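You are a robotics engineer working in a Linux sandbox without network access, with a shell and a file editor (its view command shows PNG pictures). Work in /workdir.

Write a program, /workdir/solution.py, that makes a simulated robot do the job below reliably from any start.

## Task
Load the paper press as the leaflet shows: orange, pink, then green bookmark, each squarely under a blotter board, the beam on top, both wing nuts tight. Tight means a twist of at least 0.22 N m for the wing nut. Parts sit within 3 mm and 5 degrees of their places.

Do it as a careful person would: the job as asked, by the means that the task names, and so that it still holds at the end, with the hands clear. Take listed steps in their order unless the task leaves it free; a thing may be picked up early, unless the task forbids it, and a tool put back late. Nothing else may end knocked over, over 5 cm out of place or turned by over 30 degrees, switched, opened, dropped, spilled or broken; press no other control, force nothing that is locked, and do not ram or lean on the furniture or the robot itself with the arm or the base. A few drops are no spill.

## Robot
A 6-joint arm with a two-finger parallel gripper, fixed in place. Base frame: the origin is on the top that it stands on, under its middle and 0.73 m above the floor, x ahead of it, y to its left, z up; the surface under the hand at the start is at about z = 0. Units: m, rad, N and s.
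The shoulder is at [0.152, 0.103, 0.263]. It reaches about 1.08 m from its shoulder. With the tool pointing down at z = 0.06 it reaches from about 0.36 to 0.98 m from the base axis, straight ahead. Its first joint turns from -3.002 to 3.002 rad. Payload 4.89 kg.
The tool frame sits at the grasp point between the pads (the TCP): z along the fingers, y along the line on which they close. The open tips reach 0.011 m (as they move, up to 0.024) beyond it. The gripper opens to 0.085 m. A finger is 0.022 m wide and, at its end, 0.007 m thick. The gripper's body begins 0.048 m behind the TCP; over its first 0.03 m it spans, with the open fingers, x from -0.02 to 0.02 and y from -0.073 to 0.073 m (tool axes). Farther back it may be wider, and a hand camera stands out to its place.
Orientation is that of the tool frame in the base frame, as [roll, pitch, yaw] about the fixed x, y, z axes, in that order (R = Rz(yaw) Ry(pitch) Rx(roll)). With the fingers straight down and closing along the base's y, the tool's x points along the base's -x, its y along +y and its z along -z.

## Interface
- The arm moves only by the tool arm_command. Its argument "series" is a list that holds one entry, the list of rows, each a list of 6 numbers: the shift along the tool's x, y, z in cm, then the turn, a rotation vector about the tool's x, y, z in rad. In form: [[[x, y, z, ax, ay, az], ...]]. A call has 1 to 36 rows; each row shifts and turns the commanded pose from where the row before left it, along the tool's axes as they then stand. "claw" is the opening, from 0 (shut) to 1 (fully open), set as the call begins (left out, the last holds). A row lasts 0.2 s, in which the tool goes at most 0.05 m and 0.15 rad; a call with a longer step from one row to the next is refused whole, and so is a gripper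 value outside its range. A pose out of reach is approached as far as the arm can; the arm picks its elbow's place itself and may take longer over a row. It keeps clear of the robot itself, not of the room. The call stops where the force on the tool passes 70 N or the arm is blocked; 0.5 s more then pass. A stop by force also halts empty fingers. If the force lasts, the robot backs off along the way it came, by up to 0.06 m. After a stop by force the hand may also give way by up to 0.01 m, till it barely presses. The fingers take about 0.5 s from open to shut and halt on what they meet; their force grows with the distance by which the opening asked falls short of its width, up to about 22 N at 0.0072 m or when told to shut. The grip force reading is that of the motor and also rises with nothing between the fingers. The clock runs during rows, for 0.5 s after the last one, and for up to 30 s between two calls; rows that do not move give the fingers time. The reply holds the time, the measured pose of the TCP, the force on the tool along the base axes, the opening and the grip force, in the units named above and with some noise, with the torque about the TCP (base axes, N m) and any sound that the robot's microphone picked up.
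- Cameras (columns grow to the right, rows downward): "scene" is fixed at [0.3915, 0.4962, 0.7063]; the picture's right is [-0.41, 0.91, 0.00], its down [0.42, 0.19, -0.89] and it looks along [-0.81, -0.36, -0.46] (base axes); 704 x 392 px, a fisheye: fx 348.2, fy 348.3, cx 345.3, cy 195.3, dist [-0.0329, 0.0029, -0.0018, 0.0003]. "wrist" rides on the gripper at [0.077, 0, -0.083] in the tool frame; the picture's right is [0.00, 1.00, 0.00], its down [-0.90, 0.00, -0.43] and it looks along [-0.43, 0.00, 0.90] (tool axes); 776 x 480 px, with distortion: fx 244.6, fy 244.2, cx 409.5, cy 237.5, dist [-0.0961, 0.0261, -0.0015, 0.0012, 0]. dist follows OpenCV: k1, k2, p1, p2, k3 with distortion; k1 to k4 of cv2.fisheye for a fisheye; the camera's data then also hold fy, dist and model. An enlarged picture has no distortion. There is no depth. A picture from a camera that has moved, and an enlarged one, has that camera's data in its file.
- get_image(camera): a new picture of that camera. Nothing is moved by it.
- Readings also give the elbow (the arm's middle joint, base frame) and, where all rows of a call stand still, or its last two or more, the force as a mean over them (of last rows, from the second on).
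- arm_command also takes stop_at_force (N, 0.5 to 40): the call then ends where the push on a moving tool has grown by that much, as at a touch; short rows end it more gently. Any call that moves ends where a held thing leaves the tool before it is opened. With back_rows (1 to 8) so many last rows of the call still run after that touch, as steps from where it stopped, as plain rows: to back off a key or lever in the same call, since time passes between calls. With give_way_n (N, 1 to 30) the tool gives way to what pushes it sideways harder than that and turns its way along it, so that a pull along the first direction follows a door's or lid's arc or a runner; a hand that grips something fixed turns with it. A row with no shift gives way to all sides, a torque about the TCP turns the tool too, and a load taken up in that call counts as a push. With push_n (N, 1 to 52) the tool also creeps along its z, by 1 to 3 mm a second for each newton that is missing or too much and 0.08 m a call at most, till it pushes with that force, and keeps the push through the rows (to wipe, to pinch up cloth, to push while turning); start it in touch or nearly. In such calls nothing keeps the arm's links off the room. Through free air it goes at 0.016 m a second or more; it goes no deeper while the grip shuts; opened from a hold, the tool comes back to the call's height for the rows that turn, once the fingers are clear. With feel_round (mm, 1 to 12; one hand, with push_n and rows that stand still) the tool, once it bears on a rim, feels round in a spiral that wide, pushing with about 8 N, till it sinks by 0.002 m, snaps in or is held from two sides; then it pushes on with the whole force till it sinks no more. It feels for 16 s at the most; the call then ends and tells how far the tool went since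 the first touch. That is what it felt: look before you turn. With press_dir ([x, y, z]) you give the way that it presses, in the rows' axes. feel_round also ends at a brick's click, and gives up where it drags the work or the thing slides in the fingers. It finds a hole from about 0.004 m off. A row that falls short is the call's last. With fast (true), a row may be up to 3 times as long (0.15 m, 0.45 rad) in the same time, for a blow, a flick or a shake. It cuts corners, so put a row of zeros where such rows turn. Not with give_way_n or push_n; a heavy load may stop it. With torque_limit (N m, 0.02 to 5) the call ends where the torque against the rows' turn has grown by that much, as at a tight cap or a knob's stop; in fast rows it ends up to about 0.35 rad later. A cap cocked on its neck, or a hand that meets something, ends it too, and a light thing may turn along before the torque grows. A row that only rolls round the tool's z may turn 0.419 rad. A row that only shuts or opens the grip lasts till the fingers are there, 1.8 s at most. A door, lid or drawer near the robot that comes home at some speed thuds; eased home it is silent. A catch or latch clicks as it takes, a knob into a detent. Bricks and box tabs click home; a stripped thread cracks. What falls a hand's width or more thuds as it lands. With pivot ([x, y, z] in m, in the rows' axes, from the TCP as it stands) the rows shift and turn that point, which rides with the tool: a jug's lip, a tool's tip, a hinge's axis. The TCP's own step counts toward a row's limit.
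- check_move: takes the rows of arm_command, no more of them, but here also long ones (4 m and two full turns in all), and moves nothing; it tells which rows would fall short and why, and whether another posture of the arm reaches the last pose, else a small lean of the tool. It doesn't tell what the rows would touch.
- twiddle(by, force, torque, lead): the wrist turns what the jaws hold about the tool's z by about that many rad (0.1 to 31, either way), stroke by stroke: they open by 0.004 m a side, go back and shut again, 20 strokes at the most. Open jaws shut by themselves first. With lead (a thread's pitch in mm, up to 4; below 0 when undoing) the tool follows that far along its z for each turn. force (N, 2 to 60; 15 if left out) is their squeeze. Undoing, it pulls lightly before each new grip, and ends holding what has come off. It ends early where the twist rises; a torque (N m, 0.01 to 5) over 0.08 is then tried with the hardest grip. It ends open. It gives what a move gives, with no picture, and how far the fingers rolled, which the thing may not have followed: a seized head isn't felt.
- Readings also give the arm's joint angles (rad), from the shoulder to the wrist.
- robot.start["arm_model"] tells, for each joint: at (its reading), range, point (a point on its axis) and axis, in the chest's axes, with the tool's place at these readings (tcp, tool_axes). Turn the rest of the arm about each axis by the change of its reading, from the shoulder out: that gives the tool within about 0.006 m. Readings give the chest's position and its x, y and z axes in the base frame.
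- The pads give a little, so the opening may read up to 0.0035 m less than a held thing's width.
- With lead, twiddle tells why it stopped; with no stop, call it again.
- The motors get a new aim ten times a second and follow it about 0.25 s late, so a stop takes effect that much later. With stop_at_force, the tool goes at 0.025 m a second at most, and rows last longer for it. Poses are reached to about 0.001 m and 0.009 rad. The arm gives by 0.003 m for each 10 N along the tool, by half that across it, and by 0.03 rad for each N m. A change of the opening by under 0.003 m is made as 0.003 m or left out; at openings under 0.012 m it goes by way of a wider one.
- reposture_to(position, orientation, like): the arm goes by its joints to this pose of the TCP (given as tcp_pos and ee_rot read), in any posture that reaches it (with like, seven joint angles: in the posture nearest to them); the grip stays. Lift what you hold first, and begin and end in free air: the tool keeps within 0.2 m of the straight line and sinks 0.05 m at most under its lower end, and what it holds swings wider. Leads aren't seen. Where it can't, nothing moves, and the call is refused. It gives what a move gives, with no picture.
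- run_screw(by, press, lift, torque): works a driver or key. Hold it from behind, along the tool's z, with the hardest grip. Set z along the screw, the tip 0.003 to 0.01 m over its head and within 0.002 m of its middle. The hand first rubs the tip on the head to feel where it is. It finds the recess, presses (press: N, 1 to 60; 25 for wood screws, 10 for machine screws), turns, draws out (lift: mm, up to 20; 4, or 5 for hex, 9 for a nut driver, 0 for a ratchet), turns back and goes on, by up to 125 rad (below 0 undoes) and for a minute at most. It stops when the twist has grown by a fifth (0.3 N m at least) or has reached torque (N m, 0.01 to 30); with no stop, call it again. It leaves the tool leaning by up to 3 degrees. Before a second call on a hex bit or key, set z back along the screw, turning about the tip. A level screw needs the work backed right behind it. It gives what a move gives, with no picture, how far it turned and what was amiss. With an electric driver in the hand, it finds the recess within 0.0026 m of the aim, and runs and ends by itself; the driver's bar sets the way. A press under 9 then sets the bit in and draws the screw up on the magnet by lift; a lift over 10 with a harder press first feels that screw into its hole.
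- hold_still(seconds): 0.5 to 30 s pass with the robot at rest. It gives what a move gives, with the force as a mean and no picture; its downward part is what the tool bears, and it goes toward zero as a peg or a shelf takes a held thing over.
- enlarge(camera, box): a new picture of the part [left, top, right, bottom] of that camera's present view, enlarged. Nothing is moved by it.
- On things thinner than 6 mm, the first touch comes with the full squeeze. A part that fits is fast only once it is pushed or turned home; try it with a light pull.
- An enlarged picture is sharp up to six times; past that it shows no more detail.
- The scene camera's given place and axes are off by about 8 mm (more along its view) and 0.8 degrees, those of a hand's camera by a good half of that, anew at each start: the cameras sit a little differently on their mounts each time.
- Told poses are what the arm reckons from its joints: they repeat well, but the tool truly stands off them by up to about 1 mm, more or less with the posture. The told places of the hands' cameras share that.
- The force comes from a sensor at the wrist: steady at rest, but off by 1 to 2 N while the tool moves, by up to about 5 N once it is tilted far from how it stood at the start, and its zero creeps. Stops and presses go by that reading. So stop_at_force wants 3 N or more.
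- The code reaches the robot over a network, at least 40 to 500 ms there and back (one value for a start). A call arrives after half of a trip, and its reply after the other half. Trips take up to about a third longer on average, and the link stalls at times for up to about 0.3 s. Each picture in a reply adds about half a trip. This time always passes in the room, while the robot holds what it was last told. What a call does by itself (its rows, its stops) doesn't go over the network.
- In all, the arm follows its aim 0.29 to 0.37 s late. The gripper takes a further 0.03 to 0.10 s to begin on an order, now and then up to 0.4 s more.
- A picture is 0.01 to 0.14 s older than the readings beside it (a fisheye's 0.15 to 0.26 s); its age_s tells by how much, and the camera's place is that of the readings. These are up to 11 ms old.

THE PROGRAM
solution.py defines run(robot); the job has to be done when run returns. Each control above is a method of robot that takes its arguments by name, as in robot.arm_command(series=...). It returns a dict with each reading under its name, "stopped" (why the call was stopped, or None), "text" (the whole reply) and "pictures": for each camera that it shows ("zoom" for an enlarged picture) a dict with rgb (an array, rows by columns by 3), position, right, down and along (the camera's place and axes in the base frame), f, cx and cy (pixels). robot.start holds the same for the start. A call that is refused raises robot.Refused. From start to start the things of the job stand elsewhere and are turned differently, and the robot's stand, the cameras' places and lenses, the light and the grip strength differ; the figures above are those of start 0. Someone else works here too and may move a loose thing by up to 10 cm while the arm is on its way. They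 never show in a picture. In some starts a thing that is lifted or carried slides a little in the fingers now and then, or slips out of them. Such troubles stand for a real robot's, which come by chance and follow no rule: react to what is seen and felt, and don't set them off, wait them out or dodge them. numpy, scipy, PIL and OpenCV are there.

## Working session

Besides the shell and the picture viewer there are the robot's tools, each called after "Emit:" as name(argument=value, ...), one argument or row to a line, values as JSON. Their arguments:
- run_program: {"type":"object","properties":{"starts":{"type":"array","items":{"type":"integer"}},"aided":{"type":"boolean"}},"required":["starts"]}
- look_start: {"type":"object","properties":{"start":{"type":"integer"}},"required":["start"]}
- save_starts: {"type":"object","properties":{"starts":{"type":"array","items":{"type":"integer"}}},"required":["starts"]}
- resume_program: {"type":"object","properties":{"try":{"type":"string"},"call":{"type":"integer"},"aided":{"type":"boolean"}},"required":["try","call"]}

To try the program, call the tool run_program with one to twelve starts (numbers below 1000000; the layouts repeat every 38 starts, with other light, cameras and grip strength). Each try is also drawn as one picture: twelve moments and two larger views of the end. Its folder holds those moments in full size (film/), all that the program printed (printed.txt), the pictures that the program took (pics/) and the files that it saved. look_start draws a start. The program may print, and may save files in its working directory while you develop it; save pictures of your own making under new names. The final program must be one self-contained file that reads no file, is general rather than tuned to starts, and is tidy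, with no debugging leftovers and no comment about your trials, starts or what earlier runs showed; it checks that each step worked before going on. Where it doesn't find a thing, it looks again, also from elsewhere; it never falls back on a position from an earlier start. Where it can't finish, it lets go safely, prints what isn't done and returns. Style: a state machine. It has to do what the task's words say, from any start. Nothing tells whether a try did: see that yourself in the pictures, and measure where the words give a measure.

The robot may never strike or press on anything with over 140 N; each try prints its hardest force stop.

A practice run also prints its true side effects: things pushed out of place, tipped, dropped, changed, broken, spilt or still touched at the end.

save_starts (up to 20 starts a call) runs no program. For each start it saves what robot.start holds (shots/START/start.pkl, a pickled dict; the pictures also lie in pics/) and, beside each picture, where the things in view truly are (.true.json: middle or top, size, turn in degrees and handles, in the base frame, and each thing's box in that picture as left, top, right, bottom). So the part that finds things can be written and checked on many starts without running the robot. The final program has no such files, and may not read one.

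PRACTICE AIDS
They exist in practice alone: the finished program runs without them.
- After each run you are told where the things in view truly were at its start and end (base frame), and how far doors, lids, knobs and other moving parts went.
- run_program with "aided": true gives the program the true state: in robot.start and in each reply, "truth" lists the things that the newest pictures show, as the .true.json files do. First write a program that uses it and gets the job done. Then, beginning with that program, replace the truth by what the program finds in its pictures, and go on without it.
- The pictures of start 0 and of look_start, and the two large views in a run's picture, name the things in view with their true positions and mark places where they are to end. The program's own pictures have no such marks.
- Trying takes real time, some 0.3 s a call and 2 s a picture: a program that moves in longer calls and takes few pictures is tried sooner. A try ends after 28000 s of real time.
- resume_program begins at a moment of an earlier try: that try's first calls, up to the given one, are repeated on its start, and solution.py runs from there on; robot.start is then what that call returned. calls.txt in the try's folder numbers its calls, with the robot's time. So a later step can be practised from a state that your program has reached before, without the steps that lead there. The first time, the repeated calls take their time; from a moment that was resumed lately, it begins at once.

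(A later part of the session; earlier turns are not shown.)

```bash
cd /workdir && cp -r src dev/src_v7 && cat src/00_head.py src/10_geom.py src/20_vision.py | head -c 29000
```

```text
"""Loads the paper press: orange, pink and green bookmark, each under a blotter board, the beam on top,
and both wing nuts screwed on and tightened.

Everything is found with the hand camera, by laying edge models of the parts on its pictures.  The job
is a state machine (class Job): each state does one step, checks it and names the next state.

    find_press -> survey                    find the base, calibrate the camera on it, note what stands round
    find_nut -> take_nut -> park_nut        stand both nuts on their hubs in the open
    find_part -> take_part -> carry_part -> lay_part -> check_layer         for each of the seven layers
    find_nut -> take_nut -> start_nut -> screw_down -> check_nuts           for each nut
    tighten -> check_nuts -> finish

A step that fails raises a Setback.  Then recover frees the hand, and the job looks again and goes on
from what it sees.  Where it makes no more progress, give_up lets go and prints what is not done.

Units are m, rad and N.  A pose, or frame, is a 4 x 4 matrix in the robot's base frame.
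"""
import contextlib
import copy
import functools
import itertools

import cv2
import numpy as np

MM = 0.001
X, Y, Z = np.eye(3)

# Sizes of the parts: length, width, thickness.  A flat part's frame sits in the middle
# of its top face, x along it.  A nut's frame sits under its hub, x along the wings.
SIZE = {
    "base": (0.250, 0.090, 0.030),
    "board": (0.226, 0.056, 0.008),
    "beam": (0.230, 0.044, 0.018),
    "beam rest": (0.240, 0.110, 0.008),
    "orange": (0.150, 0.050, 0.002),
    "pink": (0.150, 0.050, 0.002),
    "green": (0.150, 0.050, 0.002),
}
BOOKMARKS = ("orange", "pink", "green")
NAMES = {"board": "blotter board", "beam": "beam", **{colour: f"{colour} bookmark" for colour in BOOKMARKS}}
STACK = ("orange", "board", "pink", "board", "green", "board", "beam")
OUTLINE = (0.152, 0.0503)       # the frame printed on each blotter
BASE_RIM = (0.2488, 0.0892)     # where the base's rounded edges show
STUD_X, STUD_TOP, STUD_R, HOLE_R = 0.097, 0.062, 0.004, 0.005
STUDS = np.array([(STUD_X, 0, STUD_TOP), (-STUD_X, 0, STUD_TOP)])
HOLES = STUDS * (1, 1, 0)
RAIL_TOP = 0.016
HUB_R, HUB_H = 0.009, 0.011
WING_T = 0.0038
WING = MM * np.array([(6.0, 2.2), (13.0, 3.1), (20.0, 11.6), (20.5, 13.0), (20.5, 17.5), (20.2, 19.5),
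                      (19.0, 21.2), (17.0, 22.0), (14.0, 22.0), (12.5, 21.5), (11.3, 20.5), (6.0, 10.5)])
NUT_MIDDLE = np.array([0, 0, 0.0105])
PITCH, LEAD_IN = 0.00125, 0.007         # a nut drops that far over its stud before the thread takes

WORK_MIDDLE = np.array([0.24, -0.53, 0.0])      # where the search for the things begins
FULL_OPENING = 0.085
WRIST_BACK = 0.242              # from the TCP back to the wrist's middle
CLEAR_HEIGHT = 0.13             # the TCP's height at which a held part passes over the studs
STILL = [0.0] * 6


# ---------------------------------------------------------------- geometry

def turn(rotvec):
    return cv2.Rodrigues(np.asarray(rotvec, float))[0]


def rotvec_of(rotation):
    return cv2.Rodrigues(np.ascontiguousarray(rotation))[0].ravel()


def pose(position=(0, 0, 0), rotation=None):
    frame = np.eye(4)
    frame[:3, 3] = position
    if rotation is not None:
        frame[:3, :3] = rotation
    return frame


def flat_pose(position, yaw):
    return pose(position, turn(Z * yaw))


def inverse(frame):
    return pose(-frame[:3, :3].T @ frame[:3, 3], frame[:3, :3].T)


def apply(frame, points):
    return np.asarray(points) @ frame[:3, :3].T + frame[:3, 3]


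def shifted(frame, offset):
    return pose(frame[:3, 3] + offset, frame[:3, :3])


def nudged(frame, change):
    """The frame after a small shift and turn along its own axes."""
    return frame @ pose(change[:3], turn(change[3:]))


def change_between(a, b):
    """The shift and turn along a's axes that lead to b."""
    step = inverse(a) @ b
    return np.concatenate([step[:3, 3], rotvec_of(step[:3, :3])])


def unit(vector):
    return vector / (np.linalg.norm(vector, axis=-1, keepdims=True) + 1e-12)


def rays_at(angles):
    return np.stack([np.cos(angles), np.sin(angles), 0 * angles], 1)


def wrap(angle, period=2 * np.pi):
    return (angle + period / 2) % period - period / 2


def yaw_of(frame):
    return np.arctan2(frame[1, 0], frame[0, 0])


def tilt_of(frame):
    return np.arccos(np.clip(frame[2, 2], -1, 1))


def apart(a, b):
    """Distance between two frames, seen from above."""
    return np.linalg.norm(a[:2, 3] - b[:2, 3])


def is_near(a, b, distance):
    """Whether two points are that near to each other, seen from above."""
    return np.linalg.norm(a[:2] - b[:2]) < distance


def same_way_round(frame, way=Y):
    """The parts look alike end for end; this is the frame whose x runs nearer to that way."""
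    return frame if frame[:3, 0] @ way >= 0 else frame @ flat_pose((0, 0, 0), np.pi)


def pointing_down(yaw, lean=0.0):
    """Tool axes with x (the camera's side) toward yaw; lean > 0 lowers the camera."""
    return turn(Z * yaw) @ np.diag([1.0, -1.0, -1.0]) @ turn(-Y * lean)


def box_corners(low, high):
    return np.array([(x, y, z) for x in (low[0], high[0]) for y in (low[1], high[1])
                     for z in (low[2], high[2])])


def part_box(kind):
    length, width, thickness = SIZE[kind]
    return (-length / 2, -width / 2, -thickness), (length / 2, width / 2, 0.0)


def around(frame, kind, margin):
    """The corners of a box that holds a flat part with a margin."""
    low, high = part_box(kind)
    return apply(frame, box_corners(np.subtract(low, (margin, margin, 0)), np.add(high, (margin, margin, 0))))


def around_press(frame):
    studs = box_corners((-0.105, -0.01, STUD_TOP), (0.105, 0.01, STUD_TOP))
    return np.vstack([around(frame, "base", 0.006), apply(frame, studs)])


def stack_height(layers):
    return sum(SIZE[kind][2] for kind in STACK[:layers])


def gap_under(nut):
    """The room between the beam and a nut on its stud, given in the frame of the press."""
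    return nut[2, 3] - stack_height(len(STACK))


def finger_reach(opening):
    """How far the fingertips stand beyond the TCP; they swing on an arc."""
    return np.sqrt(0.05715 ** 2 - (opening / 2 - 0.0049) ** 2) - 0.0326


def mast_limit(y):
    """The least x of the wrist at which the arm surely misses the robot's own mast."""
    return 0.26 + 0.42 * y


def hand_boxes(opening):
    """The gripper as boxes (low corner, high corner) in the tool frame, pads first."""
    tip, inner = finger_reach(opening), opening / 2
    one_side = [((-0.011, inner, tip - 0.038), (0.011, inner + 0.0075, tip)),
                ((-0.008, inner, tip - 0.038), (0.008, inner + 0.016, tip - 0.020)),
                ((-0.014, inner, tip - 0.058), (0.014, inner + 0.032, tip - 0.038)),
                ((-0.020, 0.005, -0.080), (0.020, inner + 0.014, tip - 0.038)),
                ((-0.014, 0.020, -0.095), (0.014, max(0.069, inner + 0.032), tip - 0.058))]
    boxes = []
    for low, high in one_side:
        boxes += [(low, high), ((low[0], -high[1], low[2]), (high[0], -low[1], high[2]))]
    return boxes + [((-0.031, -0.040, -0.100), (0.031, 0.040, -0.062)),
                    ((-0.038, -0.040, -0.150), (0.038, 0.040, -0.100))]


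# ---------------------------------------------------------------- pictures

class Camera:
    """What is learnt about the hand camera: its error on the mount, its colour cast,
    and the offset of its told places from the tool's readings."""

    def __init__(self):
        self.mount, self.cast, self.offset = np.zeros(6), np.zeros(3), np.zeros(3)
        self.terms, self.gaps = 0.2 * np.eye(5)[:2], np.zeros(2)

    def compare(self, position, tool):
        """Takes note of a told place; gives how far the tool has crept since its reading."""
        self.terms = np.vstack([self.terms, np.hstack([np.eye(3)[:, :2], tool[:3, :3]])])
        self.gaps = np.append(self.gaps, position - tool[:3, 3])
        solution = np.linalg.lstsq(self.terms, self.gaps, rcond=None)[0]
        self.offset[:2] = solution[:2]
        return self.gaps[-3:] - self.terms[-3:] @ solution


class View:
    """One picture of the hand camera, with the tool's pose when it was taken."""

    def __init__(self, picture, camera, tool, opening):
        self.camera, self.tool = camera, tool
        self.rgb = np.asarray(picture["rgb"], np.float32)
        left, _, right = np.linalg.svd(np.array([picture[k] for k in ("right", "down", "along")]).T)
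        self.told = pose(picture["position"], left @ right)
        self.focal = np.array([picture["f"], picture.get("fy", picture["f"])], float)
        self.centre = np.array([picture["cx"], picture["cy"]], float) - 0.5
        self.dist = picture.get("dist")
        self.hidden = np.zeros(self.rgb.shape[:2], np.uint8)
        for low, high in hand_boxes(opening)[:-1]:
            self.hide(apply(tool, box_corners(low, high)))

    @property
    def frame(self):
        return nudged(shifted(self.told, -self.camera.offset), self.camera.mount)

    def project(self, points):
        local = apply(inverse(self.frame), points)
        xy = np.clip(local[..., :2] / np.maximum(local[..., 2:], 1e-3), -4, 4)
        if self.dist is not None:
            k1, k2, p1, p2, k3 = self.dist
            x, y = xy[..., 0], xy[..., 1]
            r2 = x * x + y * y
            gain = 1 + r2 * (k1 + r2 * (k2 + r2 * k3))
            xy = np.stack([x * gain + 2 * p1 * x * y + p2 * (r2 + 2 * x * x),
                           y * gain + p1 * (r2 + 2 * y * y) + 2 * p2 * x * y], -1)
        return xy * self.focal + self.centre

    def sample(self, image, pixels):
        grid = np.asarray(pixels, np.float32).reshape(len(pixels), -1, 2)
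        values = cv2.remap(image, grid, None, cv2.INTER_LINEAR, borderMode=cv2.BORDER_REPLICATE)
        return values.reshape(pixels.shape[:-1] + image.shape[2:])

    def hide(self, points):
        """Marks what a convex body covers in the picture."""
        blends = np.linspace(0, 1, 5)[:, None, None, None]
        points = (points[:, None] * blends + points[None] * (1 - blends)).reshape(-1, 3)
        hull = cv2.convexHull(np.round(self.project(points)).astype(np.int32))
        cv2.fillConvexPoly(self.hidden, hull, 1)
        cv2.polylines(self.hidden, [hull], True, 1, 5)

    def sees(self, pixels, margin=3):
        height, width = self.hidden.shape
        inside = ((pixels >= margin) & (pixels <= (width - 1 - margin, height - 1 - margin))).all(-1)
        index = np.clip(np.round(pixels), 0, (width - 1, height - 1)).astype(int)
        return inside & (self.hidden[index[..., 1], index[..., 0]] == 0)

    def colour(self, rgb):
        """Logarithmic colour without the camera's cast."""
        return np.log(rgb + 8) - self.camera.cast

    def levels(self, rgb):
        """Colour on a scale that ends at 255 where the picture is overexposed."""
        return rgb * 255 / np.clip(np.percentile(self.rgb[::4, ::4], 99.5, axis=(0, 1)), 238, 255)

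    def from_above(self, middle, half, height, step):
        """The plane at that height, redrawn as a map: colours, what is seen, the points."""
        xs, ys = (np.arange(c - h, c + h, step) for c, h in zip(middle[:2], np.broadcast_to(half, 2)))
        points = np.stack([*np.meshgrid(xs, ys), np.full((len(ys), len(xs)), height)], -1)
        pixels = self.project(points)
        blur = 0.45 * step * self.focal[0] / max(self.frame[2, 3] - height, 0.05)
        smooth = cv2.GaussianBlur(self.rgb, (0, 0), max(blur, 0.5))
        return self.sample(smooth, pixels), self.sees(pixels), points


# ---------------------------------------------------------------- edge models

STEP, LINE = 0, 1
GLARE = "glare"


class Edges:
    """Points on a flat part's edges, each with the way off the part's face, its sort
    (a step in colour or a printed line) and the side or hole that it belongs to."""

    def __init__(self):
        self.rows, self.groups = [], 0

    def add(self, points, ways, sort, span):
        for point, way in zip(points, ways):
            self.rows.append((*point, *way, sort, span, self.groups))
        self.groups += 1
        table = np.array(self.rows)
        self.points, self.ways = table[:, :3], table[:, 3:6]
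        self.sort, self.span, self.group = table[:, 6], table[:, 7], table[:, 8].astype(int)
        return self

    def rectangle(self, length, width, sort=STEP):
        for way, along, reach, run, count in ((Y, X, width, length, 22), (X, Y, length, width, 10)):
            steps = np.linspace(-1, 1, count)[:, None] * (run / 2 - 0.005)
            for side in (-1, 1):
                self.add(side * way * reach / 2 + steps * along, [side * way] * count, sort, 1.8)
        return self

    def circles(self, x, y, z, radius, outward):
        rays = rays_at(np.arange(12) * np.pi / 6)
        for side in (-1, 1):
            self.add((side * x, y, z) + radius * rays, rays if outward else -rays, STEP, 0.4)
        return self

    def seen_in(self, view, frame):
        """The points, their pixels, the normals there and the pixels for each mm."""
        world, ways = apply(frame, self.points), self.ways @ frame[:3, :3].T
        pixels = view.project(world)
        along = view.project(world + MM * np.cross(frame[:3, 2], ways)) - pixels
        across = view.project(world + MM * ways) - pixels
        normals = unit(along[:, ::-1] * (1, -1))
        scale = (across * normals).sum(1)
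        return (self.points, pixels, normals * np.sign(scale)[:, None], np.abs(scale) + 1e-6,
                along * self.span[:, None], self.sort, self.group)


MODEL = {kind: Edges().rectangle(*SIZE[kind][:2]) for kind in SIZE}
MODEL["base"] = Edges().rectangle(*BASE_RIM).rectangle(*OUTLINE, LINE)
MODEL["board"].rectangle(*OUTLINE, LINE).circles(STUD_X, 0, 0, HOLE_R, False)
MODEL["beam"].circles(STUD_X, 0, 0, HOLE_R, False)
MODEL["outline"] = Edges().rectangle(*OUTLINE, LINE)


class PressEdges(Edges):
    """The base's rim, as far as a stack of that height leaves it in sight, and the tops of the studs."""

    def __init__(self, height):
        super().__init__()
        self.height = height
        self.rectangle(*BASE_RIM).circles(STUD_X, 0, STUD_TOP, 0.00305, True)

    def seen_in(self, view, frame):
        eye = apply(inverse(frame), view.frame[:3, 3])
        hidden = np.zeros(len(self.points), bool)
        for z in np.linspace(0, self.height, 6):
            passing = self.points + (eye - self.points) * z / eye[2]
            hidden |= (np.abs(passing[:, :2]) < (0.117, 0.031 if z < 0.032 else 0.025)).all(1)
        hidden &= self.points[:, 2] == 0
        return tuple(column[~hidden] for column in super().seen_in(view, frame))

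    @staticmethod
    def merit(fit):
        """The lesser of two shares that the picture bears out: of the long sides, of the ends and studs."""
        matches = fit.matches[0]
        agree, is_end = matches.agree(fit.frame, 0.8), matches.group >= 2
        return min(agree[part].sum() / max(matches.visible[part].sum(), 20) for part in (is_end, ~is_end))


class Matches:
    """Where the edges of a model are found in one picture, within reach (mm) of a pose."""

    def __init__(self, view, model, frame, reach):
        self.view = view
        self.points, pixels, self.normals, self.scale, along, self.sort, self.group = model.seen_in(view, frame)
        self.visible = view.sees(pixels)
        window = np.maximum(reach * self.scale, 1.5)
        limit = np.ceil(window[self.visible].max(initial=2)) + 8
        steps = np.arange(-limit, limit + 0.1, 0.5)
        grid = (pixels[:, None, None] + steps[:, None, None] * self.normals[:, None, None]
                + np.linspace(-1, 1, 5)[:, None] * along[:, None, None])
        profile = view.sample(view.rgb, grid).mean(2)
        profile = cv2.GaussianBlur(profile, (9, 1), 1.5)
        light = profile.mean(2)
        slope = np.gradient(profile, axis=1) * 2
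        change = np.sqrt(slope.mean(2) ** 2 + 5 * slope.var(2))
        side = int(np.clip(2.4 * np.median(self.scale), 4, 10))
        valley = np.minimum(np.roll(light, side, 1), np.roll(light, -side, 1)) - light
        is_line = (self.sort == LINE)[:, None]
        response = np.where(is_line, -light, change)
        strength = np.where(is_line, valley / 2, change)
        peak = (response >= np.roll(response, 1, 1)) & (response > np.roll(response, -1, 1))
        strength = np.where(peak & (np.abs(steps) <= window[:, None]), strength, 0)
        floor = 1.4 + 0.014 * light[:, len(steps) // 2]
        share = np.where(is_line, 0.8, 0.45)
        good = strength >= np.maximum(share * strength.max(1, keepdims=True), floor[:, None])
        first = np.clip(good.argmax(1), 1, len(steps) - 2)
        a, b, c = (response[np.arange(len(first)), first + k] for k in (-1, 0, 1))
        offset = steps[first] + 0.25 * (a - c) / np.minimum(a - 2 * b + c, -1e-6)
        self.found = self.visible & good.any(1)
        self.targets = pixels + np.where(self.found, offset, 0)[:, None] * self.normals

    def errors(self, frame):
        """How far each edge point lies off its find, in pixels."""
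        return ((self.view.project(apply(frame, self.points)) - self.targets) * self.normals).sum(1)

    def agree(self, frame, tolerance):
        return self.found & (np.abs(self.errors(frame)) < np.maximum(tolerance * self.scale, 0.9))


def robust_solve(errors_of, spreads, softness, rounds=4):
    """Parameters that make the errors small.  spreads tell how far each may stray from 0;
    errors well beyond softness count as outliers."""
    spreads = np.asarray(spreads, float)
    x, free = np.zeros(len(spreads)), np.flatnonzero(spreads)
    errors = errors_of(x)
    jacobian = np.stack([(errors_of(1e-5 * np.eye(len(x))[i]) - errors) / 1e-5 for i in free], 1)
    for _ in range(rounds):
        weights = 1 / (1 + (errors / softness) ** 2) ** 2
        normal = jacobian.T @ (jacobian * weights[:, None]) + np.diag(spreads[free] ** -2.0)
        x[free] -= np.linalg.solve(normal, jacobian.T @ (weights * errors) + x[free] / spreads[free] ** 2)
        errors = errors_of(x)
    return x


LYING = (0.02, 0.02, 0, 0, 0, 0.2)              # slides and turns in its plane only
LEVEL = (0.02, 0.02, 0.01, 0, 0, 0.2)           # and may lie higher or lower
PITCHED = (0.02, 0.02, 0.01, 0, 0.1, 0.2)       # and with one end up
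FREE = (0.02, 0.02, 0.01, 0.1, 0.1, 0.2)
HELD = (0.02, 0.005, 0.01, 0.005, 0.1, 0.05)    # the pads leave it little room to roll


class Fit:
    """A model laid on the pictures, with the share of its edges that they bear out."""

    def __init__(self, views, model, frame, freedom, reaches=(5, 3, 1.5, 1), tolerance=0.5):
        for reach in reaches:
            matches = [Matches(view, model, frame, reach) for view in views]
            softness = np.concatenate([np.maximum(0.5 * reach * m.scale, 0.7)[m.found] for m in matches])
            if len(softness) < 12:
                break
            frame = nudged(frame, robust_solve(
                lambda x: np.concatenate([m.errors(nudged(frame, x))[m.found] for m in matches]),
                freedom, softness))
        self.frame = frame
        self.matches = [Matches(view, model, frame, 1.2) for view in views]
        visible = np.concatenate([m.visible for m in self.matches])
        agree = np.concatenate([m.agree(frame, tolerance) for m in self.matches])
        group = np.concatenate([m.group for m in self.matches])
        self.seen = visible.mean() if len(visible) else 0.0
        plain = np.concatenate([m.sort == STEP for m in self.matches])      # a board's back has no print
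        self.score = max(agree.sum() / max(visible.sum(), 1), 0.8 * agree[plain].sum() / max(visible[plain].sum(), 1))
        counts = np.bincount(group, visible)
        shares = np.bincount(group, agree) / np.maximum(counts, 1)
        self.sides, self.rim = shares[counts > 4], shares[:4][counts[:4] > 4]


def best_of(fits):
    return max(fits, key=lambda fit: fit.score)


# ---------------------------------------------------------------- finding flat parts

def edge_field(rgb, seen):
    """Edge strength (0 to 1) times the doubled direction of the edge, as two planes."""
    colour = np.log(rgb + 12)
    colour = 3 * colour - 2 * colour.mean(2, keepdims=True)
    dx, dy = (cv2.Sobel(colour, cv2.CV_32F, i, 1 - i) / 8 for i in (1, 0))
    field = np.stack([(dx * dx - dy * dy).mean(2), (2 * dx * dy).mean(2)], -1)
    field /= (dx * dx + dy * dy).mean(2)[..., None] + 0.025 ** 2
    field *= cv2.erode(seen.astype(np.uint8), np.ones((3, 3)))[..., None]
    return cv2.GaussianBlur(field, (0, 0), 1.0)


def search(view, model, middle, half, height, count):
    """Likely poses of a part that lies flat at about that height, the best first."""
    step = 0.002
    rgb, seen, points = view.from_above(middle, np.add(half, 0.13), height, step)
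    field = edge_field(rgb, seen)
    size = [cv2.getOptimalDFTSize(n + 70) for n in seen.shape]
    spectrum = np.fft.fft2(field[..., 0] + 1j * field[..., 1], size)
    weight = 1 / np.sqrt(np.bincount(model.group))[model.group]
    best, best_yaw = np.full(seen.shape, -1.0), np.zeros(seen.shape)
    for yaw in np.radians(np.arange(0, 180, 2.5)):
        rotation = turn(Z * yaw)
        spots = np.round(model.points @ rotation.T / step).astype(int)
        ways = model.ways @ rotation.T
        pattern = np.zeros(size, np.complex64)
        np.add.at(pattern, (spots[:, 1], spots[:, 0]), weight * (ways[:, 0] + 1j * ways[:, 1]) ** 2)
        score = np.fft.ifft2(spectrum * np.fft.fft2(pattern).conj()).real[:seen.shape[0], :seen.shape[1]]
        best_yaw[score > best] = yaw
        best = np.maximum(best, score)
    best[(np.abs(points[..., :2] - middle[:2]) > half).any(-1)] = -1
    poses = []
    for _ in range(count):
        row, column = np.unravel_index(best.argmax(), best.shape)
        poses.append(flat_pose(points[row, column], best_yaw[row, column]))
        cv2.circle(best, (int(column), int(row)), 5, -1, -1)
    return poses


def bookmark_kind(view, rgb):
    """The bookmark that most of these pixels speak for; GLARE if they are washed out; else None."""
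    levels = view.levels(rgb)
    telling = (levels[:, 1] < 248) | (levels[:, 2] < 242)
    (red, green, blue), (r, g, b) = view.colour(rgb[telling]).T, levels[telling].T
    clipped = levels[telling].max(1) > 248      # these keep only a faint tint
    votes = {"green": np.where(clipped, g - np.maximum(r, b) > 8,
                               (green - red > 0.06) & (2 * green - red - blue > 0.1)),
             "pink": np.where(clipped, (r - g > 8) & (b - g > 4), (red - green > 0.06) & (blue - green > 0.04)),
             "orange": np.where(clipped, (r - g > -5) & (g - b > 8),
                                (red - green > -0.02) & (red - blue > 0.35) & (green - blue > 0.15))}
    kind = max(votes, key=lambda name: votes[name].sum())
    if votes[kind].sum() > max(0.4 * telling.sum(), 2):
        return kind
    return GLARE if telling.mean() < 0.1 else None


def face_pixels(view, frame, xs, ys):
    """What the picture shows at a grid of points on a part's top face."""
    pixels = view.project(apply(frame, [(x, y, 0) for x in xs for y in ys]))
    return view.sample(view.rgb, pixels)[view.sees(pixels)]


def face_colours(view, frame, xs, ys):
    return view.colour(face_pixels(view, frame, xs, ys))


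def shows_blotter(view, frame):
    """Whether the blue of a blotter shows just inside any edge of a bookmark's outline."""
    along, across = np.linspace(-0.07, 0.07, 29), np.linspace(-0.02, 0.02, 17)
    beyond = face_pixels(view, frame, (-0.0795, 0.0795), across)[:, 1].max(initial=0)
    for xs, ys in ((along, [-0.0225]), (along, [0.0225]), ([-0.0725], across), ([0.0725], across)):
        rgb = face_pixels(view, frame, xs, ys)
        red, green, blue = view.colour(rgb).T
        clipped = (rgb[:, 2] > 248) & (rgb[:, 1] < beyond + 5)      # a washed-out green is lighter than the blotter
        bluish = (rgb[:, 2] > rgb[:, 1] + 2) & ((blue - green > 0.12) | clipped) & (green - red > 0.03)
        if bluish.sum() > 0.35 * len(xs) * len(ys):
            return True
    return False


def looks_like(kind, view, frame, trusted=False):
    """Whether the colours inside a fitted outline are those of that kind of part.  A trusted
    bookmark passes where its colour is too pale to tell."""
    face = face_pixels(view, frame, np.linspace(-0.068, 0.068, 15), np.linspace(-0.018, 0.018, 5))
    if len(face) < 15:
        return False
    shade, (red, green, blue) = bookmark_kind(view, face), view.colour(face).T
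    if kind in BOOKMARKS and shade == GLARE:
        # Green is the last one left, and no blotter goes on beyond its ends.
        beyond = face_pixels(view, frame, (-0.079, 0.079), np.linspace(-0.018, 0.018, 9))
        return trusted or (kind == BOOKMARKS[-1] and (beyond[:, 2] < 220).sum() > 13)
    if kind in BOOKMARKS:
        return shade == kind or (trusted and shade is None and np.median(blue - red) < 0)
    if kind in ("base", "board"):
        return shade == GLARE or (shade is None and np.median(blue - red) > -0.15)
    return kind != "beam" or np.median(red - green) > -0.03


def has_all_edges(view, kind, frame, trusted):
    """Whether the picture shows an edge along each side of a bookmark's place; one that lies off its place
    covers a side of the printed frame.  A trusted bookmark needs no edge where the picture is washed out."""
    matches = Matches(view, MODEL[kind], frame, 2.4)
    washed_out = view.levels(view.sample(view.rgb, matches.targets))[:, 1] > 245
    telling = matches.visible & ~(washed_out & trusted)
    count, found = (np.bincount(matches.group, marks) for marks in (telling, telling & matches.found))
    return (found > 0.6 * count)[count > 4].all()


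def has_holes(view, frame):
    """Whether the picture is dark where a board or the beam has its holes."""
    spots = np.array([-0.0015, 0, 0.0015])
    ends = [(face_colours(view, frame, x + spots, spots), face_colours(view, frame, x + spots, (-0.012, 0.012)))
            for x in (-STUD_X, STUD_X)]
    return all(np.median(hole) < np.median(wood) - 0.2 for hole, wood in ends if len(hole) and len(wood))


def convincing(kind, view, fit):
    if fit.seen < 0.5 or len(fit.rim) < 3 or not looks_like(kind, view, fit.frame):
        return False
    if kind in BOOKMARKS:
        return fit.score > 0.72 and fit.rim.min() > 0.3 and not shows_blotter(view, fit.frame)
    outlined = (fit.rim < 0.3).sum() <= 1 and (fit.score > 0.6 or fit.rim.mean() > 0.8)
    return outlined and (kind == "base" or has_holes(view, fit.frame) or (kind == "board" and fit.score > 0.78))


def fit_part(views, kind, seed):
    """A flat part fitted from a seed: level where that suits the pictures, else aslant."""
    level = Fit(views, MODEL[kind], seed, LEVEL)
    if level.score > 0.88 or kind == "base":
        return level
    starts = [level.frame] + [seed @ pose(rotation=turn(X * roll)) for roll in (0.6, -0.6, 0.3, -0.3)]
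    aslant = best_of(Fit(views, MODEL[kind], start, FREE, (8, 5, 5, 3, 1.5, 1)) for start in starts)
    return aslant if aslant.score > level.score + 0.1 else level


def likeliest_place(view, kind, frame):
    """The frame, unless a place close by suits the picture clearly better: the edges of a
    bookmark that lies askew are easily mixed up with the frame printed under it."""
    seeds = [frame] + search(view, MODEL[kind], frame[:3, 3], 0.025, frame[2, 3], 6)
    given, *rivals = (Fit([view], MODEL[kind], seed, LYING, (3, 1.5, 1)) for seed in seeds)
    best = best_of(rivals)
    return same_way_round(best.frame, frame[:3, 0]) if best.score > max(given.score + 0.12, 0.8) else frame


def find_parts(view, kind, middle, half, heights):
    """All parts of a kind that the picture shows around a place, the clearest first."""
    fits = [fit_part([view], kind, seed) for height in heights
            for seed in search(view, MODEL[kind], np.asarray(middle), half, height, 12)
            if looks_like(kind, view, seed)]
    distinct = []
    for fit in sorted(fits, key=lambda fit: -fit.score):
        if (convincing(kind, view, fit) and -0.006 < fit.frame[2, 3] < 0.11
                and all(apart(fit.frame, other) > 0.025 for other in distinct)):
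            distinct.append(same_way_round(fit.frame))
    return distinct


def colour_cast(view, middle):
    """The camera's colour cast, taken from the grey top around a place."""
    rgb, seen, _ = view.from_above(middle, (0.3, 0.4), 0, 0.004)
    colour = np.log(rgb[seen] + 8)
    return np.median(colour - colour.mean(1, keepdims=True), 0)


def calibrate(camera, views, frame):
    """Finds the camera's error on its mount from pictures of the base's printed outline taken
    from several sides.  Gives the base's pose, or None where the pictures disagree."""
    matches, height = [], SIZE["base"][2]
    for view in views:
        seeds = search(view, MODEL["base"], frame[:3, 3], 0.03, height, 4)
        seeds = [
```

```bash
cd /workdir && sed -n 380,450p src/20_vision.py; cat src/30_nuts.py src/40_arm.py
```

```text
        return False
    if kind in BOOKMARKS:
        return fit.score > 0.72 and fit.rim.min() > 0.3 and not shows_blotter(view, fit.frame)
    outlined = (fit.rim < 0.3).sum() <= 1 and (fit.score > 0.6 or fit.rim.mean() > 0.8)
    return outlined and (kind == "base" or has_holes(view, fit.frame) or (kind == "board" and fit.score > 0.78))


def fit_part(views, kind, seed):
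    """A flat part fitted from a seed: level where that suits the pictures, else aslant."""
    level = Fit(views, MODEL[kind], seed, LEVEL)
    if level.score > 0.88 or kind == "base":
        return level
    starts = [level.frame] + [seed @ pose(rotation=turn(X * roll)) for roll in (0.6, -0.6, 0.3, -0.3)]
    aslant = best_of(Fit(views, MODEL[kind], start, FREE, (8, 5, 5, 3, 1.5, 1)) for start in starts)
    return aslant if aslant.score > level.score + 0.1 else level


def likeliest_place(view, kind, frame):
    """The frame, unless a place close by suits the picture clearly better: the edges of a
    bookmark that lies askew are easily mixed up with the frame printed under it."""
    seeds = [frame] + search(view, MODEL[kind], frame[:3, 3], 0.025, frame[2, 3], 6)
    given, *rivals = (Fit([view], MODEL[kind], seed, LYING, (3, 1.5, 1)) for seed in seeds)
    best = best_of(rivals)
    return same_way_round(best.frame, frame[:3, 0]) if best.score > max(given.score + 0.12, 0.8) else frame


def find_parts(view, kind, middle, half, heights):
    """All parts of a kind that the picture shows around a place, the clearest first."""
    fits = [fit_part([view], kind, seed) for height in heights
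            for seed in search(view, MODEL[kind], np.asarray(middle), half, height, 12)
            if looks_like(kind, view, seed)]
    distinct = []
    for fit in sorted(fits, key=lambda fit: -fit.score):
        if (convincing(kind, view, fit) and -0.006 < fit.frame[2, 3] < 0.11
                and all(apart(fit.frame, other) > 0.025 for other in distinct)):
            distinct.append(same_way_round(fit.frame))
    return distinct


def colour_cast(view, middle):
    """The camera's colour cast, taken from the grey top around a place."""
    rgb, seen, _ = view.from_above(middle, (0.3, 0.4), 0, 0.004)
    colour = np.log(rgb[seen] + 8)
    return np.median(colour - colour.mean(1, keepdims=True), 0)


def calibrate(camera, views, frame):
    """Finds the camera's error on its mount from pictures of the base's printed outline taken
    from several sides.  Gives the base's pose, or None where the pictures disagree."""
    matches, height = [], SIZE["base"][2]
    for view in views:
        seeds = search(view, MODEL["base"], frame[:3, 3], 0.03, height, 4)
        seeds = [Fit([view], MODEL["base"], same_way_round(seed, frame[:3, 0]), FREE, (8, 5, 3)).frame
                 for seed in seeds]
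        best = best_of(Fit([view], MODEL["outline"], seed, FREE, (3, 1.5, 1)) for seed in seeds)
        if best.score > 0.8 and best.seen > 0.8 and best.sides.min() > 0.5:
            matches += best.matches
    if len(matches) < len(views) - 1:
        return None
    spreads = np.array([0.02, 0.02, 0.03, 0.04, 0.04, 0.04, 0.1, 0.1, 0.0005, 0, 0, 0.5])
    for softness in (50, 10, 2, 1, 1):
        mount = camera.mount.copy()
        frame = pose((*frame[:2, 3], height), frame[:3, :3])

        def errors_of(x):
            camera.mount = mount + x[:6]
            return np.concatenate([m.errors(nudged(frame, x[6:]))[m.found] for m in matches])

        x = robust_solve(errors_of, spreads, softness)
        camera.mount, frame = mount + x[:6], nudged(frame, x[6:])
    return frame if all(m.agree(frame, 0.8).mean() > 0.7 for m in matches) else None


# ---------------------------------------------------------------- finding wing nuts

def nut_pieces():
    """The corners of the nut's three convex pieces: the hub and the two wings."""
    angles = np.arange(28) * np.pi / 14
    hub = [(r * np.cos(a), r * np.sin(a), z) for a in angles for r, z in ((HUB_R, 0), (HUB_R - 0.0003, HUB_H))]
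    wings = [[(side * x, y, z) for x, z in WING for y in (-WING_T / 2, WING_T / 2)] for side in (-1, 1)]
    return [np.array(piece) for piece in (hub, *wings)]


NUT_PIECES = nut_pieces()
NUT_POINTS = np.vstack(NUT_PIECES)


class NutOutline:
    """The edge model of a nut: its silhouette, which depends on the view."""

    @staticmethod
    def seen_in(view, frame):
        scale = view.focal[0] * MM / apply(inverse(view.frame), frame[:3, 3])[2]
        corners = [view.project(apply(frame, piece)).astype(np.float32) for piece in NUT_PIECES]
        orders = [cv2.convexHull(c, returnPoints=False).ravel() for c in corners]
        points, normals, groups = [], [], []
        for k, (piece, flat, order) in enumerate(zip(NUT_PIECES, corners, orders)):
            ring = np.append(order, order[0])
            runs = np.diff(flat[ring], axis=0)
            ends = np.append(0, np.cumsum(np.linalg.norm(runs, axis=1)))
            for at in np.arange(0.3 * scale, ends[-1], 1.2 * scale):
                i = np.searchsorted(ends, at) - 1
                share = (at - ends[i]) / (ends[i + 1] - ends[i])
                pixel = flat[ring[i]] + share * runs[i]
                if all(cv2.pointPolygonTest(corners[j][orders[j]], tuple(map(float, pixel)), True) < -0.7 * scale
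                       for j in range(3) if j != k):
                    normal = unit(runs[i][::-1] * (1, -1))
                    points.append(piece[ring[i]] * (1 - share) + piece[ring[i + 1]] * share)
                    normals.append(normal * np.sign(normal @ (pixel - flat.mean(0))))
                    groups.append(k)
        points, normals = np.array(points), np.array(normals)
        return (points, view.project(apply(frame, points)), normals, np.full(len(points), scale),
                0.3 * scale * normals[:, ::-1] * (1, -1), np.full(len(points), STEP), np.array(groups))


def nut_top():
    """The edges of an upright nut that show from above: the hub's rim, the hole, the wings' ridges."""
    model = Edges()
    for start in (35, 215):
        rays = rays_at(np.radians(start + np.linspace(0, 110, 8)))
        model.add(0.0089 * rays + HUB_H * Z, rays, STEP, 0.4)
    rays = rays_at(np.arange(14) * np.pi / 7)
    model.add(0.0042 * rays + HUB_H * Z, -rays, STEP, 0.3)
    ridge = MM * np.array([(12.5, 21.5), (14, 22), (15.5, 22), (17, 22), (18.5, 21.4)])
    for end, side in itertools.product((-1, 1), repeat=2):
        model.add([(end * x, side * 0.0017, z) for x, z in ridge], [side * Y] * len(ridge), STEP, 0.5)
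    return model


NUT_TOP = nut_top()


def brass_map(view, scale):
    """How much each pixel looks like a nut (0 to 1): brass, or a small glare beside brass.
    scale gives the pixels for each mm."""
    rgb = cv2.GaussianBlur(view.rgb, (0, 0), np.clip(0.2 * scale, 0.7, 1.3))
    red, green, blue = np.moveaxis(view.colour(rgb), -1, 0)
    yellow = np.minimum(2 * green - red - blue, 0.6 * (red - blue))
    brass = np.clip((yellow - 0.13) / 0.2, 0, 1) * np.clip((0.62 - (red - green)) / 0.08, 0, 1)
    brass[view.hidden > 0] = 0
    glare = np.clip((rgb[..., :2].min(2) - 228) / 12, 0, 1) * (rgb[..., 2] <= rgb[..., 0] + 4)
    count, labels, stats, _ = cv2.connectedComponentsWithStats((glare > 0).astype(np.uint8))
    beside = np.bincount(labels[cv2.dilate(brass, np.ones((7, 7))) > 0.3], minlength=count) > 0
    keep = beside & (stats[:, cv2.CC_STAT_AREA] < 520 * scale ** 2)
    return np.maximum(brass, glare * keep[labels]).astype(np.float32)


def brass_spots(view, middle, half, height):
    """Places where the picture shows a patch of brass of about a nut's size, the best first."""
    scale = view.focal[0] * MM / (view.frame[2, 3] - height)
    _, seen, points = view.from_above(middle, half, height, 0.002)
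    brass = cv2.GaussianBlur(brass_map(view, scale), (0, 0), max(scale, 0.5))
    patch = view.sample(brass, view.project(points)) * seen
    area, wider = (4 * cv2.boxFilter(patch, -1, (n, n), normalize=False) for n in (19, 33))      # in square mm
    density = cv2.GaussianBlur(patch, (0, 0), 5)
    merit = np.minimum(area, 400) - 1.5 * (wider - area)
    peaks = (density == cv2.dilate(density, np.ones((15, 15)))) & (area > 60) & (area < 750) & (merit > -150)
    return list(points[peaks][np.argsort(-merit[peaks])][:6])


class NutView:
    """A close picture reduced to the nut that lies nearest to a place."""

    def __init__(self, view, place):
        self.scale = view.focal[0] * MM / apply(inverse(view.frame), place)[2]
        brass = brass_map(view, self.scale)
        gap = np.ones((int(1.2 * self.scale) | 1,) * 2, np.uint8)
        joined = cv2.morphologyEx((brass > 0.5).astype(np.uint8), cv2.MORPH_CLOSE, gap)
        _, labels, stats, centres = cv2.connectedComponentsWithStats(joined)
        away = np.linalg.norm(centres - view.project(place), axis=1) / self.scale
        area = stats[:, cv2.CC_STAT_AREA] / self.scale ** 2
        merit = np.where((area > 40) & (area < 1300), area.clip(0, 300) - 8 * away, -np.inf)
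        merit[0] = -np.inf
        self.valid = np.isfinite(merit.max())
        best = merit.argmax()
        near = (np.linalg.norm(centres - centres[best], axis=1) < 18 * self.scale) & (area > 10) & (area < 1300)
        near[0] = False
        self.mask = near[labels].astype(np.uint8)
        self.view = copy.copy(view)
        self.view.rgb = np.dstack([200 * np.maximum(brass, cv2.erode(joined, np.ones((3, 3))))] * 3)
        self.shrink = min(1.0, 1.5 / self.scale)
        self.small, self.blind = (cv2.resize(m, None, fx=self.shrink, fy=self.shrink, interpolation=cv2.INTER_AREA) > 0
                                  for m in (self.mask, view.hidden))
        self.centre = np.argwhere(self.mask)[:, ::-1].mean(0) if self.valid else None

    def overlap(self, frame, centred=False):
        """The share of the silhouette of a nut at this pose that matches the picture."""
        drawn = np.zeros(self.small.shape, np.uint8)
        pixels = self.view.project(apply(frame, NUT_POINTS))
        if centred:
            pixels += self.centre - self.view.project(apply(frame, NUT_MIDDLE))
        corners = np.round(((pixels + 0.5) * self.shrink - 0.5) * 16).astype(np.int32)
        for piece in np.split(corners, np.cumsum([len(p) for p in NUT_PIECES])[:-1]):
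            cv2.fillConvexPoly(drawn, cv2.convexHull(piece), 1, shift=4)
        drawn = (drawn > 0) & ~self.blind
        return (drawn & self.small).sum() / max((drawn | self.small).sum(), 1)


NUT_FREE = (0.01, 0.01, 0.01, 0.4, 0.4, 0.4)
UPRIGHT = (0.01, 0.01, 0.01, 0, 0, 0.2)


def fit_nut(close, seeds, freedom=NUT_FREE, reaches=(4, 3, 2, 1.5, 1, 0.7)):
    """The best fit of a nut to close pictures from these seeds, or None."""
    views = [c.view for c in close]
    fits = [Fit(views, NutOutline, seed, freedom, reaches) for seed in seeds]
    for fit in fits:
        fit.overlap = np.mean([c.overlap(fit.frame) for c in close])
    best = max(fits, key=lambda fit: fit.score + fit.overlap)
    return best if best.score > 0.55 and best.overlap > 0.55 else None


def find_nut(views, place):
    """The pose of the nut that two or more close pictures show near a place, however it lies; or None."""
    close = [c for c in (NutView(view, place) for view in views) if c.valid]
    if len(close) < 2:
        return None
    place = place + robust_solve(
        lambda x: np.concatenate([c.view.project(place + x) - c.centre for c in close]), [0.03] * 3, 1e4)

    def likeliest(attitudes, count):
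        turns = [turn(Z * yaw) @ turn(X * np.radians(tilt)) @ turn(Z * np.radians(spin))
                 for tilt, spins in attitudes for spin in spins for yaw in np.radians(np.arange(0, 360, 15))]
        guesses = [pose(place - rotation @ NUT_MIDDLE, rotation) for rotation in turns]
        return sorted(guesses, key=lambda guess: sum(c.overlap(guess, centred=True) for c in close))[-count:]

    for guess in likeliest([(0, (0, 7.5))], 8)[::-2]:
        upright = Fit(views, NUT_TOP, guess, UPRIGHT, (3, 2, 1.5, 1, 0.7))
        if upright.score > 0.72:
            return upright.frame
    fit = fit_nut(close, likeliest([(0, [0]), (30, (0, 45, 90, 135)), (60, (0, 30, 60, 90, 120, 150)), (180, [0]),
                                    (90, (-45, -22, 0, 22, 45, 90)), (120, (-25, 0, 25, 90)), (150, (0, 90))], 8))
    return None if fit is None else fit.frame


# ---------------------------------------------------------------- the arm

class Setback(Exception):
    """A step did not work out; the state machine decides what follows."""


def heading_and_swing(frame):
    """Splits a tool pose into the heading of its x and its lean away from straight down."""
    heading = np.arctan2(frame[1, 0] + frame[0, 1], frame[0, 0] - frame[1, 1])
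    return heading, rotvec_of(pointing_down(heading).T @ frame[:3, :3])


class Arm:
    """Moves the tool, works the gripper and takes pictures with the hand camera."""

    def __init__(self, robot):
        self.robot, self.camera = robot, Camera()
        self.note(robot.start)
        self.aim = self.tool
        self.held = None        # the pose of a carried thing in the tool frame
        self.lost = None        # where a thing was when it last slipped
        model = robot.start["arm_model"]
        self.post = np.array(model["point"][0][:2])
        self.shoulder_height = robot.start["chest position"][2]
        self.side_offset = np.dot(model["axis"][1], np.subtract(model["tcp"], model["point"][0]))
        self.roll_zero = 0.0
        self.roll_zero = self.roll - self.roll_at(self.tool)
        self.first_view = self.view_of(robot.start)

    def note(self, reply):
        roll, pitch, yaw = reply["ee_rot"]
        self.tool = pose(reply["tcp_pos"], turn(Z * yaw) @ turn(Y * pitch) @ turn(X * roll))
        self.opening, self.squeeze = reply["gripper_width"], reply["grip_force"]
        self.force, self.torque = np.array(reply["ft_force"]), np.array(reply["wrist_torque"])
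        self.roll, self.stopped, self.text = reply["joint angles"][-1], reply["stopped"], reply["text"]

    @property
    def holds(self):
        return self.squeeze > 3 and self.opening > 0.002

    @property
    def load(self):
        return self.tool @ self.held

    def roll_at(self, frame):
        """About where the last joint stands with the tool at this pose."""
        wrist = apply(frame, (0, 0, -WRIST_BACK))[:2] - self.post
        bearing = np.arctan2(wrist[1], wrist[0]) - np.arcsin(min(self.side_offset / np.linalg.norm(wrist), 1))
        return wrap(bearing - heading_and_swing(frame)[0] + self.roll_zero)

    def rows(self, start, target, step=0.045, turn_step=0.14):
        """Rows along a straight line; the tool turns the way round that its last joint allows."""
        (heading, swing), (last_heading, last_swing) = heading_and_swing(start), heading_and_swing(target)
        unrolled = self.roll_at(start) - self.roll_at(target)
        spin = unrolled + wrap(last_heading - heading - unrolled)
        shift = target[:3, 3] - start[:3, 3]
        count = int(np.ceil(max(np.linalg.norm(shift) / step,
                                (abs(spin) + np.linalg.norm(last_swing - swing)) / turn_step, 1)))
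        frames = [pose(start[:3, 3] + t * shift,
                       pointing_down(heading + t * spin) @ turn(swing + t * (last_swing - swing)))
                  for t in np.linspace(0, 1, count + 1)]
        return [change_between(a, b) for a, b in zip(frames, frames[1:])]

    def path(self, targets, *limits):
        return [row for a, b in zip((self.aim, *targets), targets) for row in self.rows(a, b, *limits)]

    @staticmethod
    def series(rows):
        return [np.round(np.multiply(rows, (100, 100, 100, 1, 1, 1)), 6).tolist()]

    def command(self, rows, opening=None, **options):
        """Runs rows (in m and rad); tells whether they ran to their end."""
        if opening is not None:
            options["claw"] = float(np.clip(opening / FULL_OPENING, 0, 1))
        for first in range(0, len(rows), 36):
            part = rows[first:first + 36]
            self.note(self.robot.arm_command(series=self.series(part), **options))
            for row in part:
                self.aim = nudged(self.aim, row)
            # The joints settle in small steps, so small errors are only partly believed.
            shift, twist = np.split(change_between(self.aim, self.tool), 2)
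            self.aim = nudged(self.aim, [*shift * (0.7 if np.linalg.norm(shift) < 0.0015 else 1),
                                         *twist * (0.25 if np.linalg.norm(twist) < 0.014 else 1)])
            if self.held is not None and (not self.holds or "left the tool" in self.text):
                self.lost, self.held = self.load, None
                raise Setback("the held part slipped out of the fingers")
            if self.stopped or "out of reach" in self.text:
                return False
        return True

    def go(self, *targets, step=0.045, **options):
        return self.command(self.path(targets, step) + [STILL], **options)

    def reaches(self, *targets):
        """Whether the arm can go through these poses, asked without moving."""
        return "fall short" not in self.robot.check_move(series=self.series(self.path(targets, 0.2, 0.4)))["text"]

    def is_at(self, target, tolerance):
        shift, twist = np.split(change_between(self.tool, target), 2)
        return np.linalg.norm(shift) < tolerance and np.linalg.norm(twist) < 0.007 + 3 * tolerance

    def move(self, *targets, tolerance=0.003, slack=0.004, **options):
        """Goes through free air and corrects until the last pose is met; it may end off it by slack."""
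        for _ in range(4):
            if not self.go(*targets, **options):
                if self.stopped:
                    raise Setback(self.stopped.split(";")[0])
                break
            targets = targets[-1:]
            if self.is_at(targets[0], tolerance):
                return
        if not self.is_at(targets[-1], slack):
            raise Setback("a pose was not reached")

    def travel(self, target, **options):
        """Goes up, across above the studs, and down to a pose."""
        height = max(CLEAR_HEIGHT, min(self.tool[2, 3], target[2, 3]))
        over = [self.within_reach(shifted(frame, Z * (height - frame[2, 3])))
                for frame in (self.tool, target) if frame[2, 3] < height - 0.005]
        self.move(*over, target, **options)

    def upright_over(self, frame):
        """A pose in reach, above the studs and pointing straight down, about over this one."""
        return self.within_reach(pose((*frame[:2, 3], CLEAR_HEIGHT), pointing_down(heading_and_swing(frame)[0])))

    def visit(self, target, opening=None):
        """Goes to a place to look from, or near it."""
        self.travel(self.within_reach(target), slack=0.12, opening=opening)

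    def way_in(self, grip):
        """The poses by which the open hand comes to a grip: from above, then along its fingers."""
        near = grip @ pose((0, 0, -0.04))
        return self.within_reach(shifted(near, 0.06 * Z)), near

    def first_in_reach(self, grips, tool_of=lambda grip: grip):
        """The first of these grips that the arm can come to, or None."""
        refused = []
        for grip in grips:
            tool = tool_of(grip)
            wrist = apply(tool, (0, 0, -WRIST_BACK))
            if abs(self.roll_at(tool)) < 2.95 and not any(is_near(wrist, other, 0.015) for other in refused):
                if self.reaches(*self.way_in(tool), tool @ pose((0, 0, 0.001))):
                    return grip
                refused.append(wrist)
        return None

    def come_to(self, grip, opening, short):
        """Goes most of the way to a grip."""
        above, near = self.way_in(grip)
        self.travel(above, opening=opening)
        self.move(near, grip @ pose((0, 0, -short)), step=0.03, tolerance=0.0008)

    def rise(self, height, **options):
        """Goes up through free air, as far as the arm can."""
        self.move(shifted(self.tool, height * Z), step=0.02, slack=height + 0.01, **options)

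    def draw(self, target):
        """Slides what the fingertips rest on, pressing it lightly, and lifts them off."""
        self.command([STILL] * 2 + self.path([target], 0.002, 0.03) + [STILL], push_n=4)
        self.rise(0.03)

    def wiggle(self):
        """Works a held part off a ledge: goes round a small circle, pushing lightly."""
        circle = [shifted(self.aim, offset) for offset in 0.0025 * rays_at(np.arange(9) * np.pi / 4)]
        self.command(self.path([*circle, self.aim]) + [STILL] * 2, push_n=5)

    def lift(self, height, force=9):
        """Raises a gripped thing gently, and no further if it is caught."""
        if self.feel(shifted(self.tool, height * Z), force + max(self.force[2], 0), 0.005):
            raise Setback("the part is caught and cannot be lifted")

    def swing_toward(self, place):
        """Turns the arm round its post, which keeps the elbow off the robot's own mast."""
        offset, way = self.tool[:3, 3] - (*self.post, 0), place - (*self.post, 0)
        angle = wrap(np.arctan2(way[1], way[0]) - np.arctan2(offset[1], offset[0]))
        self.go(*[shifted(self.tool, turn(Z * part) @ offset - offset) for part in np.linspace(0, angle, 6)[1:]])

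    def feel(self, target, force=5.0, step=0.004):
        """Goes slowly toward a pose; tells whether something was touched on the way."""
        self.go(target, step=step, stop_at_force=force)
        return bool(self.stopped)

    def roll_by(self, angle, step=0.4, **options):
        """Turns the tool about its own axis; tells whether it got all the way."""
        count = int(np.ceil(abs(angle) / step))
        return self.command([(0, 0, 0, 0, 0, angle / max(count, 1))] * count + [STILL], **options)

    def within_reach(self, frame):
        """The pose, moved aside where the wrist would be too far from the post, or too near to it or the mast."""
        wrist = apply(frame, (0, 0, -WRIST_BACK)) - (*self.post, self.shoulder_height)
        radius = np.linalg.norm(wrist[:2])
        farthest = 0.1 + np.sqrt(0.79 ** 2 - wrist[2] ** 2)
        frame = shifted(frame, unit(wrist * (1, 1, 0)) * (np.clip(radius, 0.295, farthest) - radius))
        x, y, _ = apply(frame, (0, 0, -WRIST_BACK))
        return shifted(frame, X * max(mast_limit(y) - x, 0))

    def grip(self, opening):
        self.command([STILL] * 3, opening)

    def let_go(self, opening):
        self.held = None
        self.command([(0, 0, -0.0005, 0, 0, 0)])
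        self.grip(opening)

    def view_of(self, reply):
        picture = reply["pictures"].get("zoom") or reply["pictures"]["wrist"]
        crept = self.camera.compare(picture["position"], self.tool)
        self.tool, self.aim = shifted(self.tool, crept), shifted(self.aim, crept)
        return View(picture, self.camera, self.tool, self.opening)

    def look(self):
        return self.view_of(self.robot.get_image(camera="wrist"))

    def zoom(self, points):
        """An enlarged picture that holds these points."""
        then = self.first_view
        pixels = then.project(apply(then.tool @ inverse(self.tool), points))
        limit = np.array(then.rgb.shape[1::-1]) - 1
        low, high = np.clip(pixels.min(0) - 4, 0, limit - 80), np.clip(pixels.max(0) + 4, 80, limit)
        spare = np.maximum(80 - (high - low), 0) / 2
        box = np.concatenate([np.maximum(low - spare, 0), np.minimum(high + spare, limit)])
        return self.view_of(self.robot.enlarge(camera="wrist", box=[int(v) for v in box]))
```

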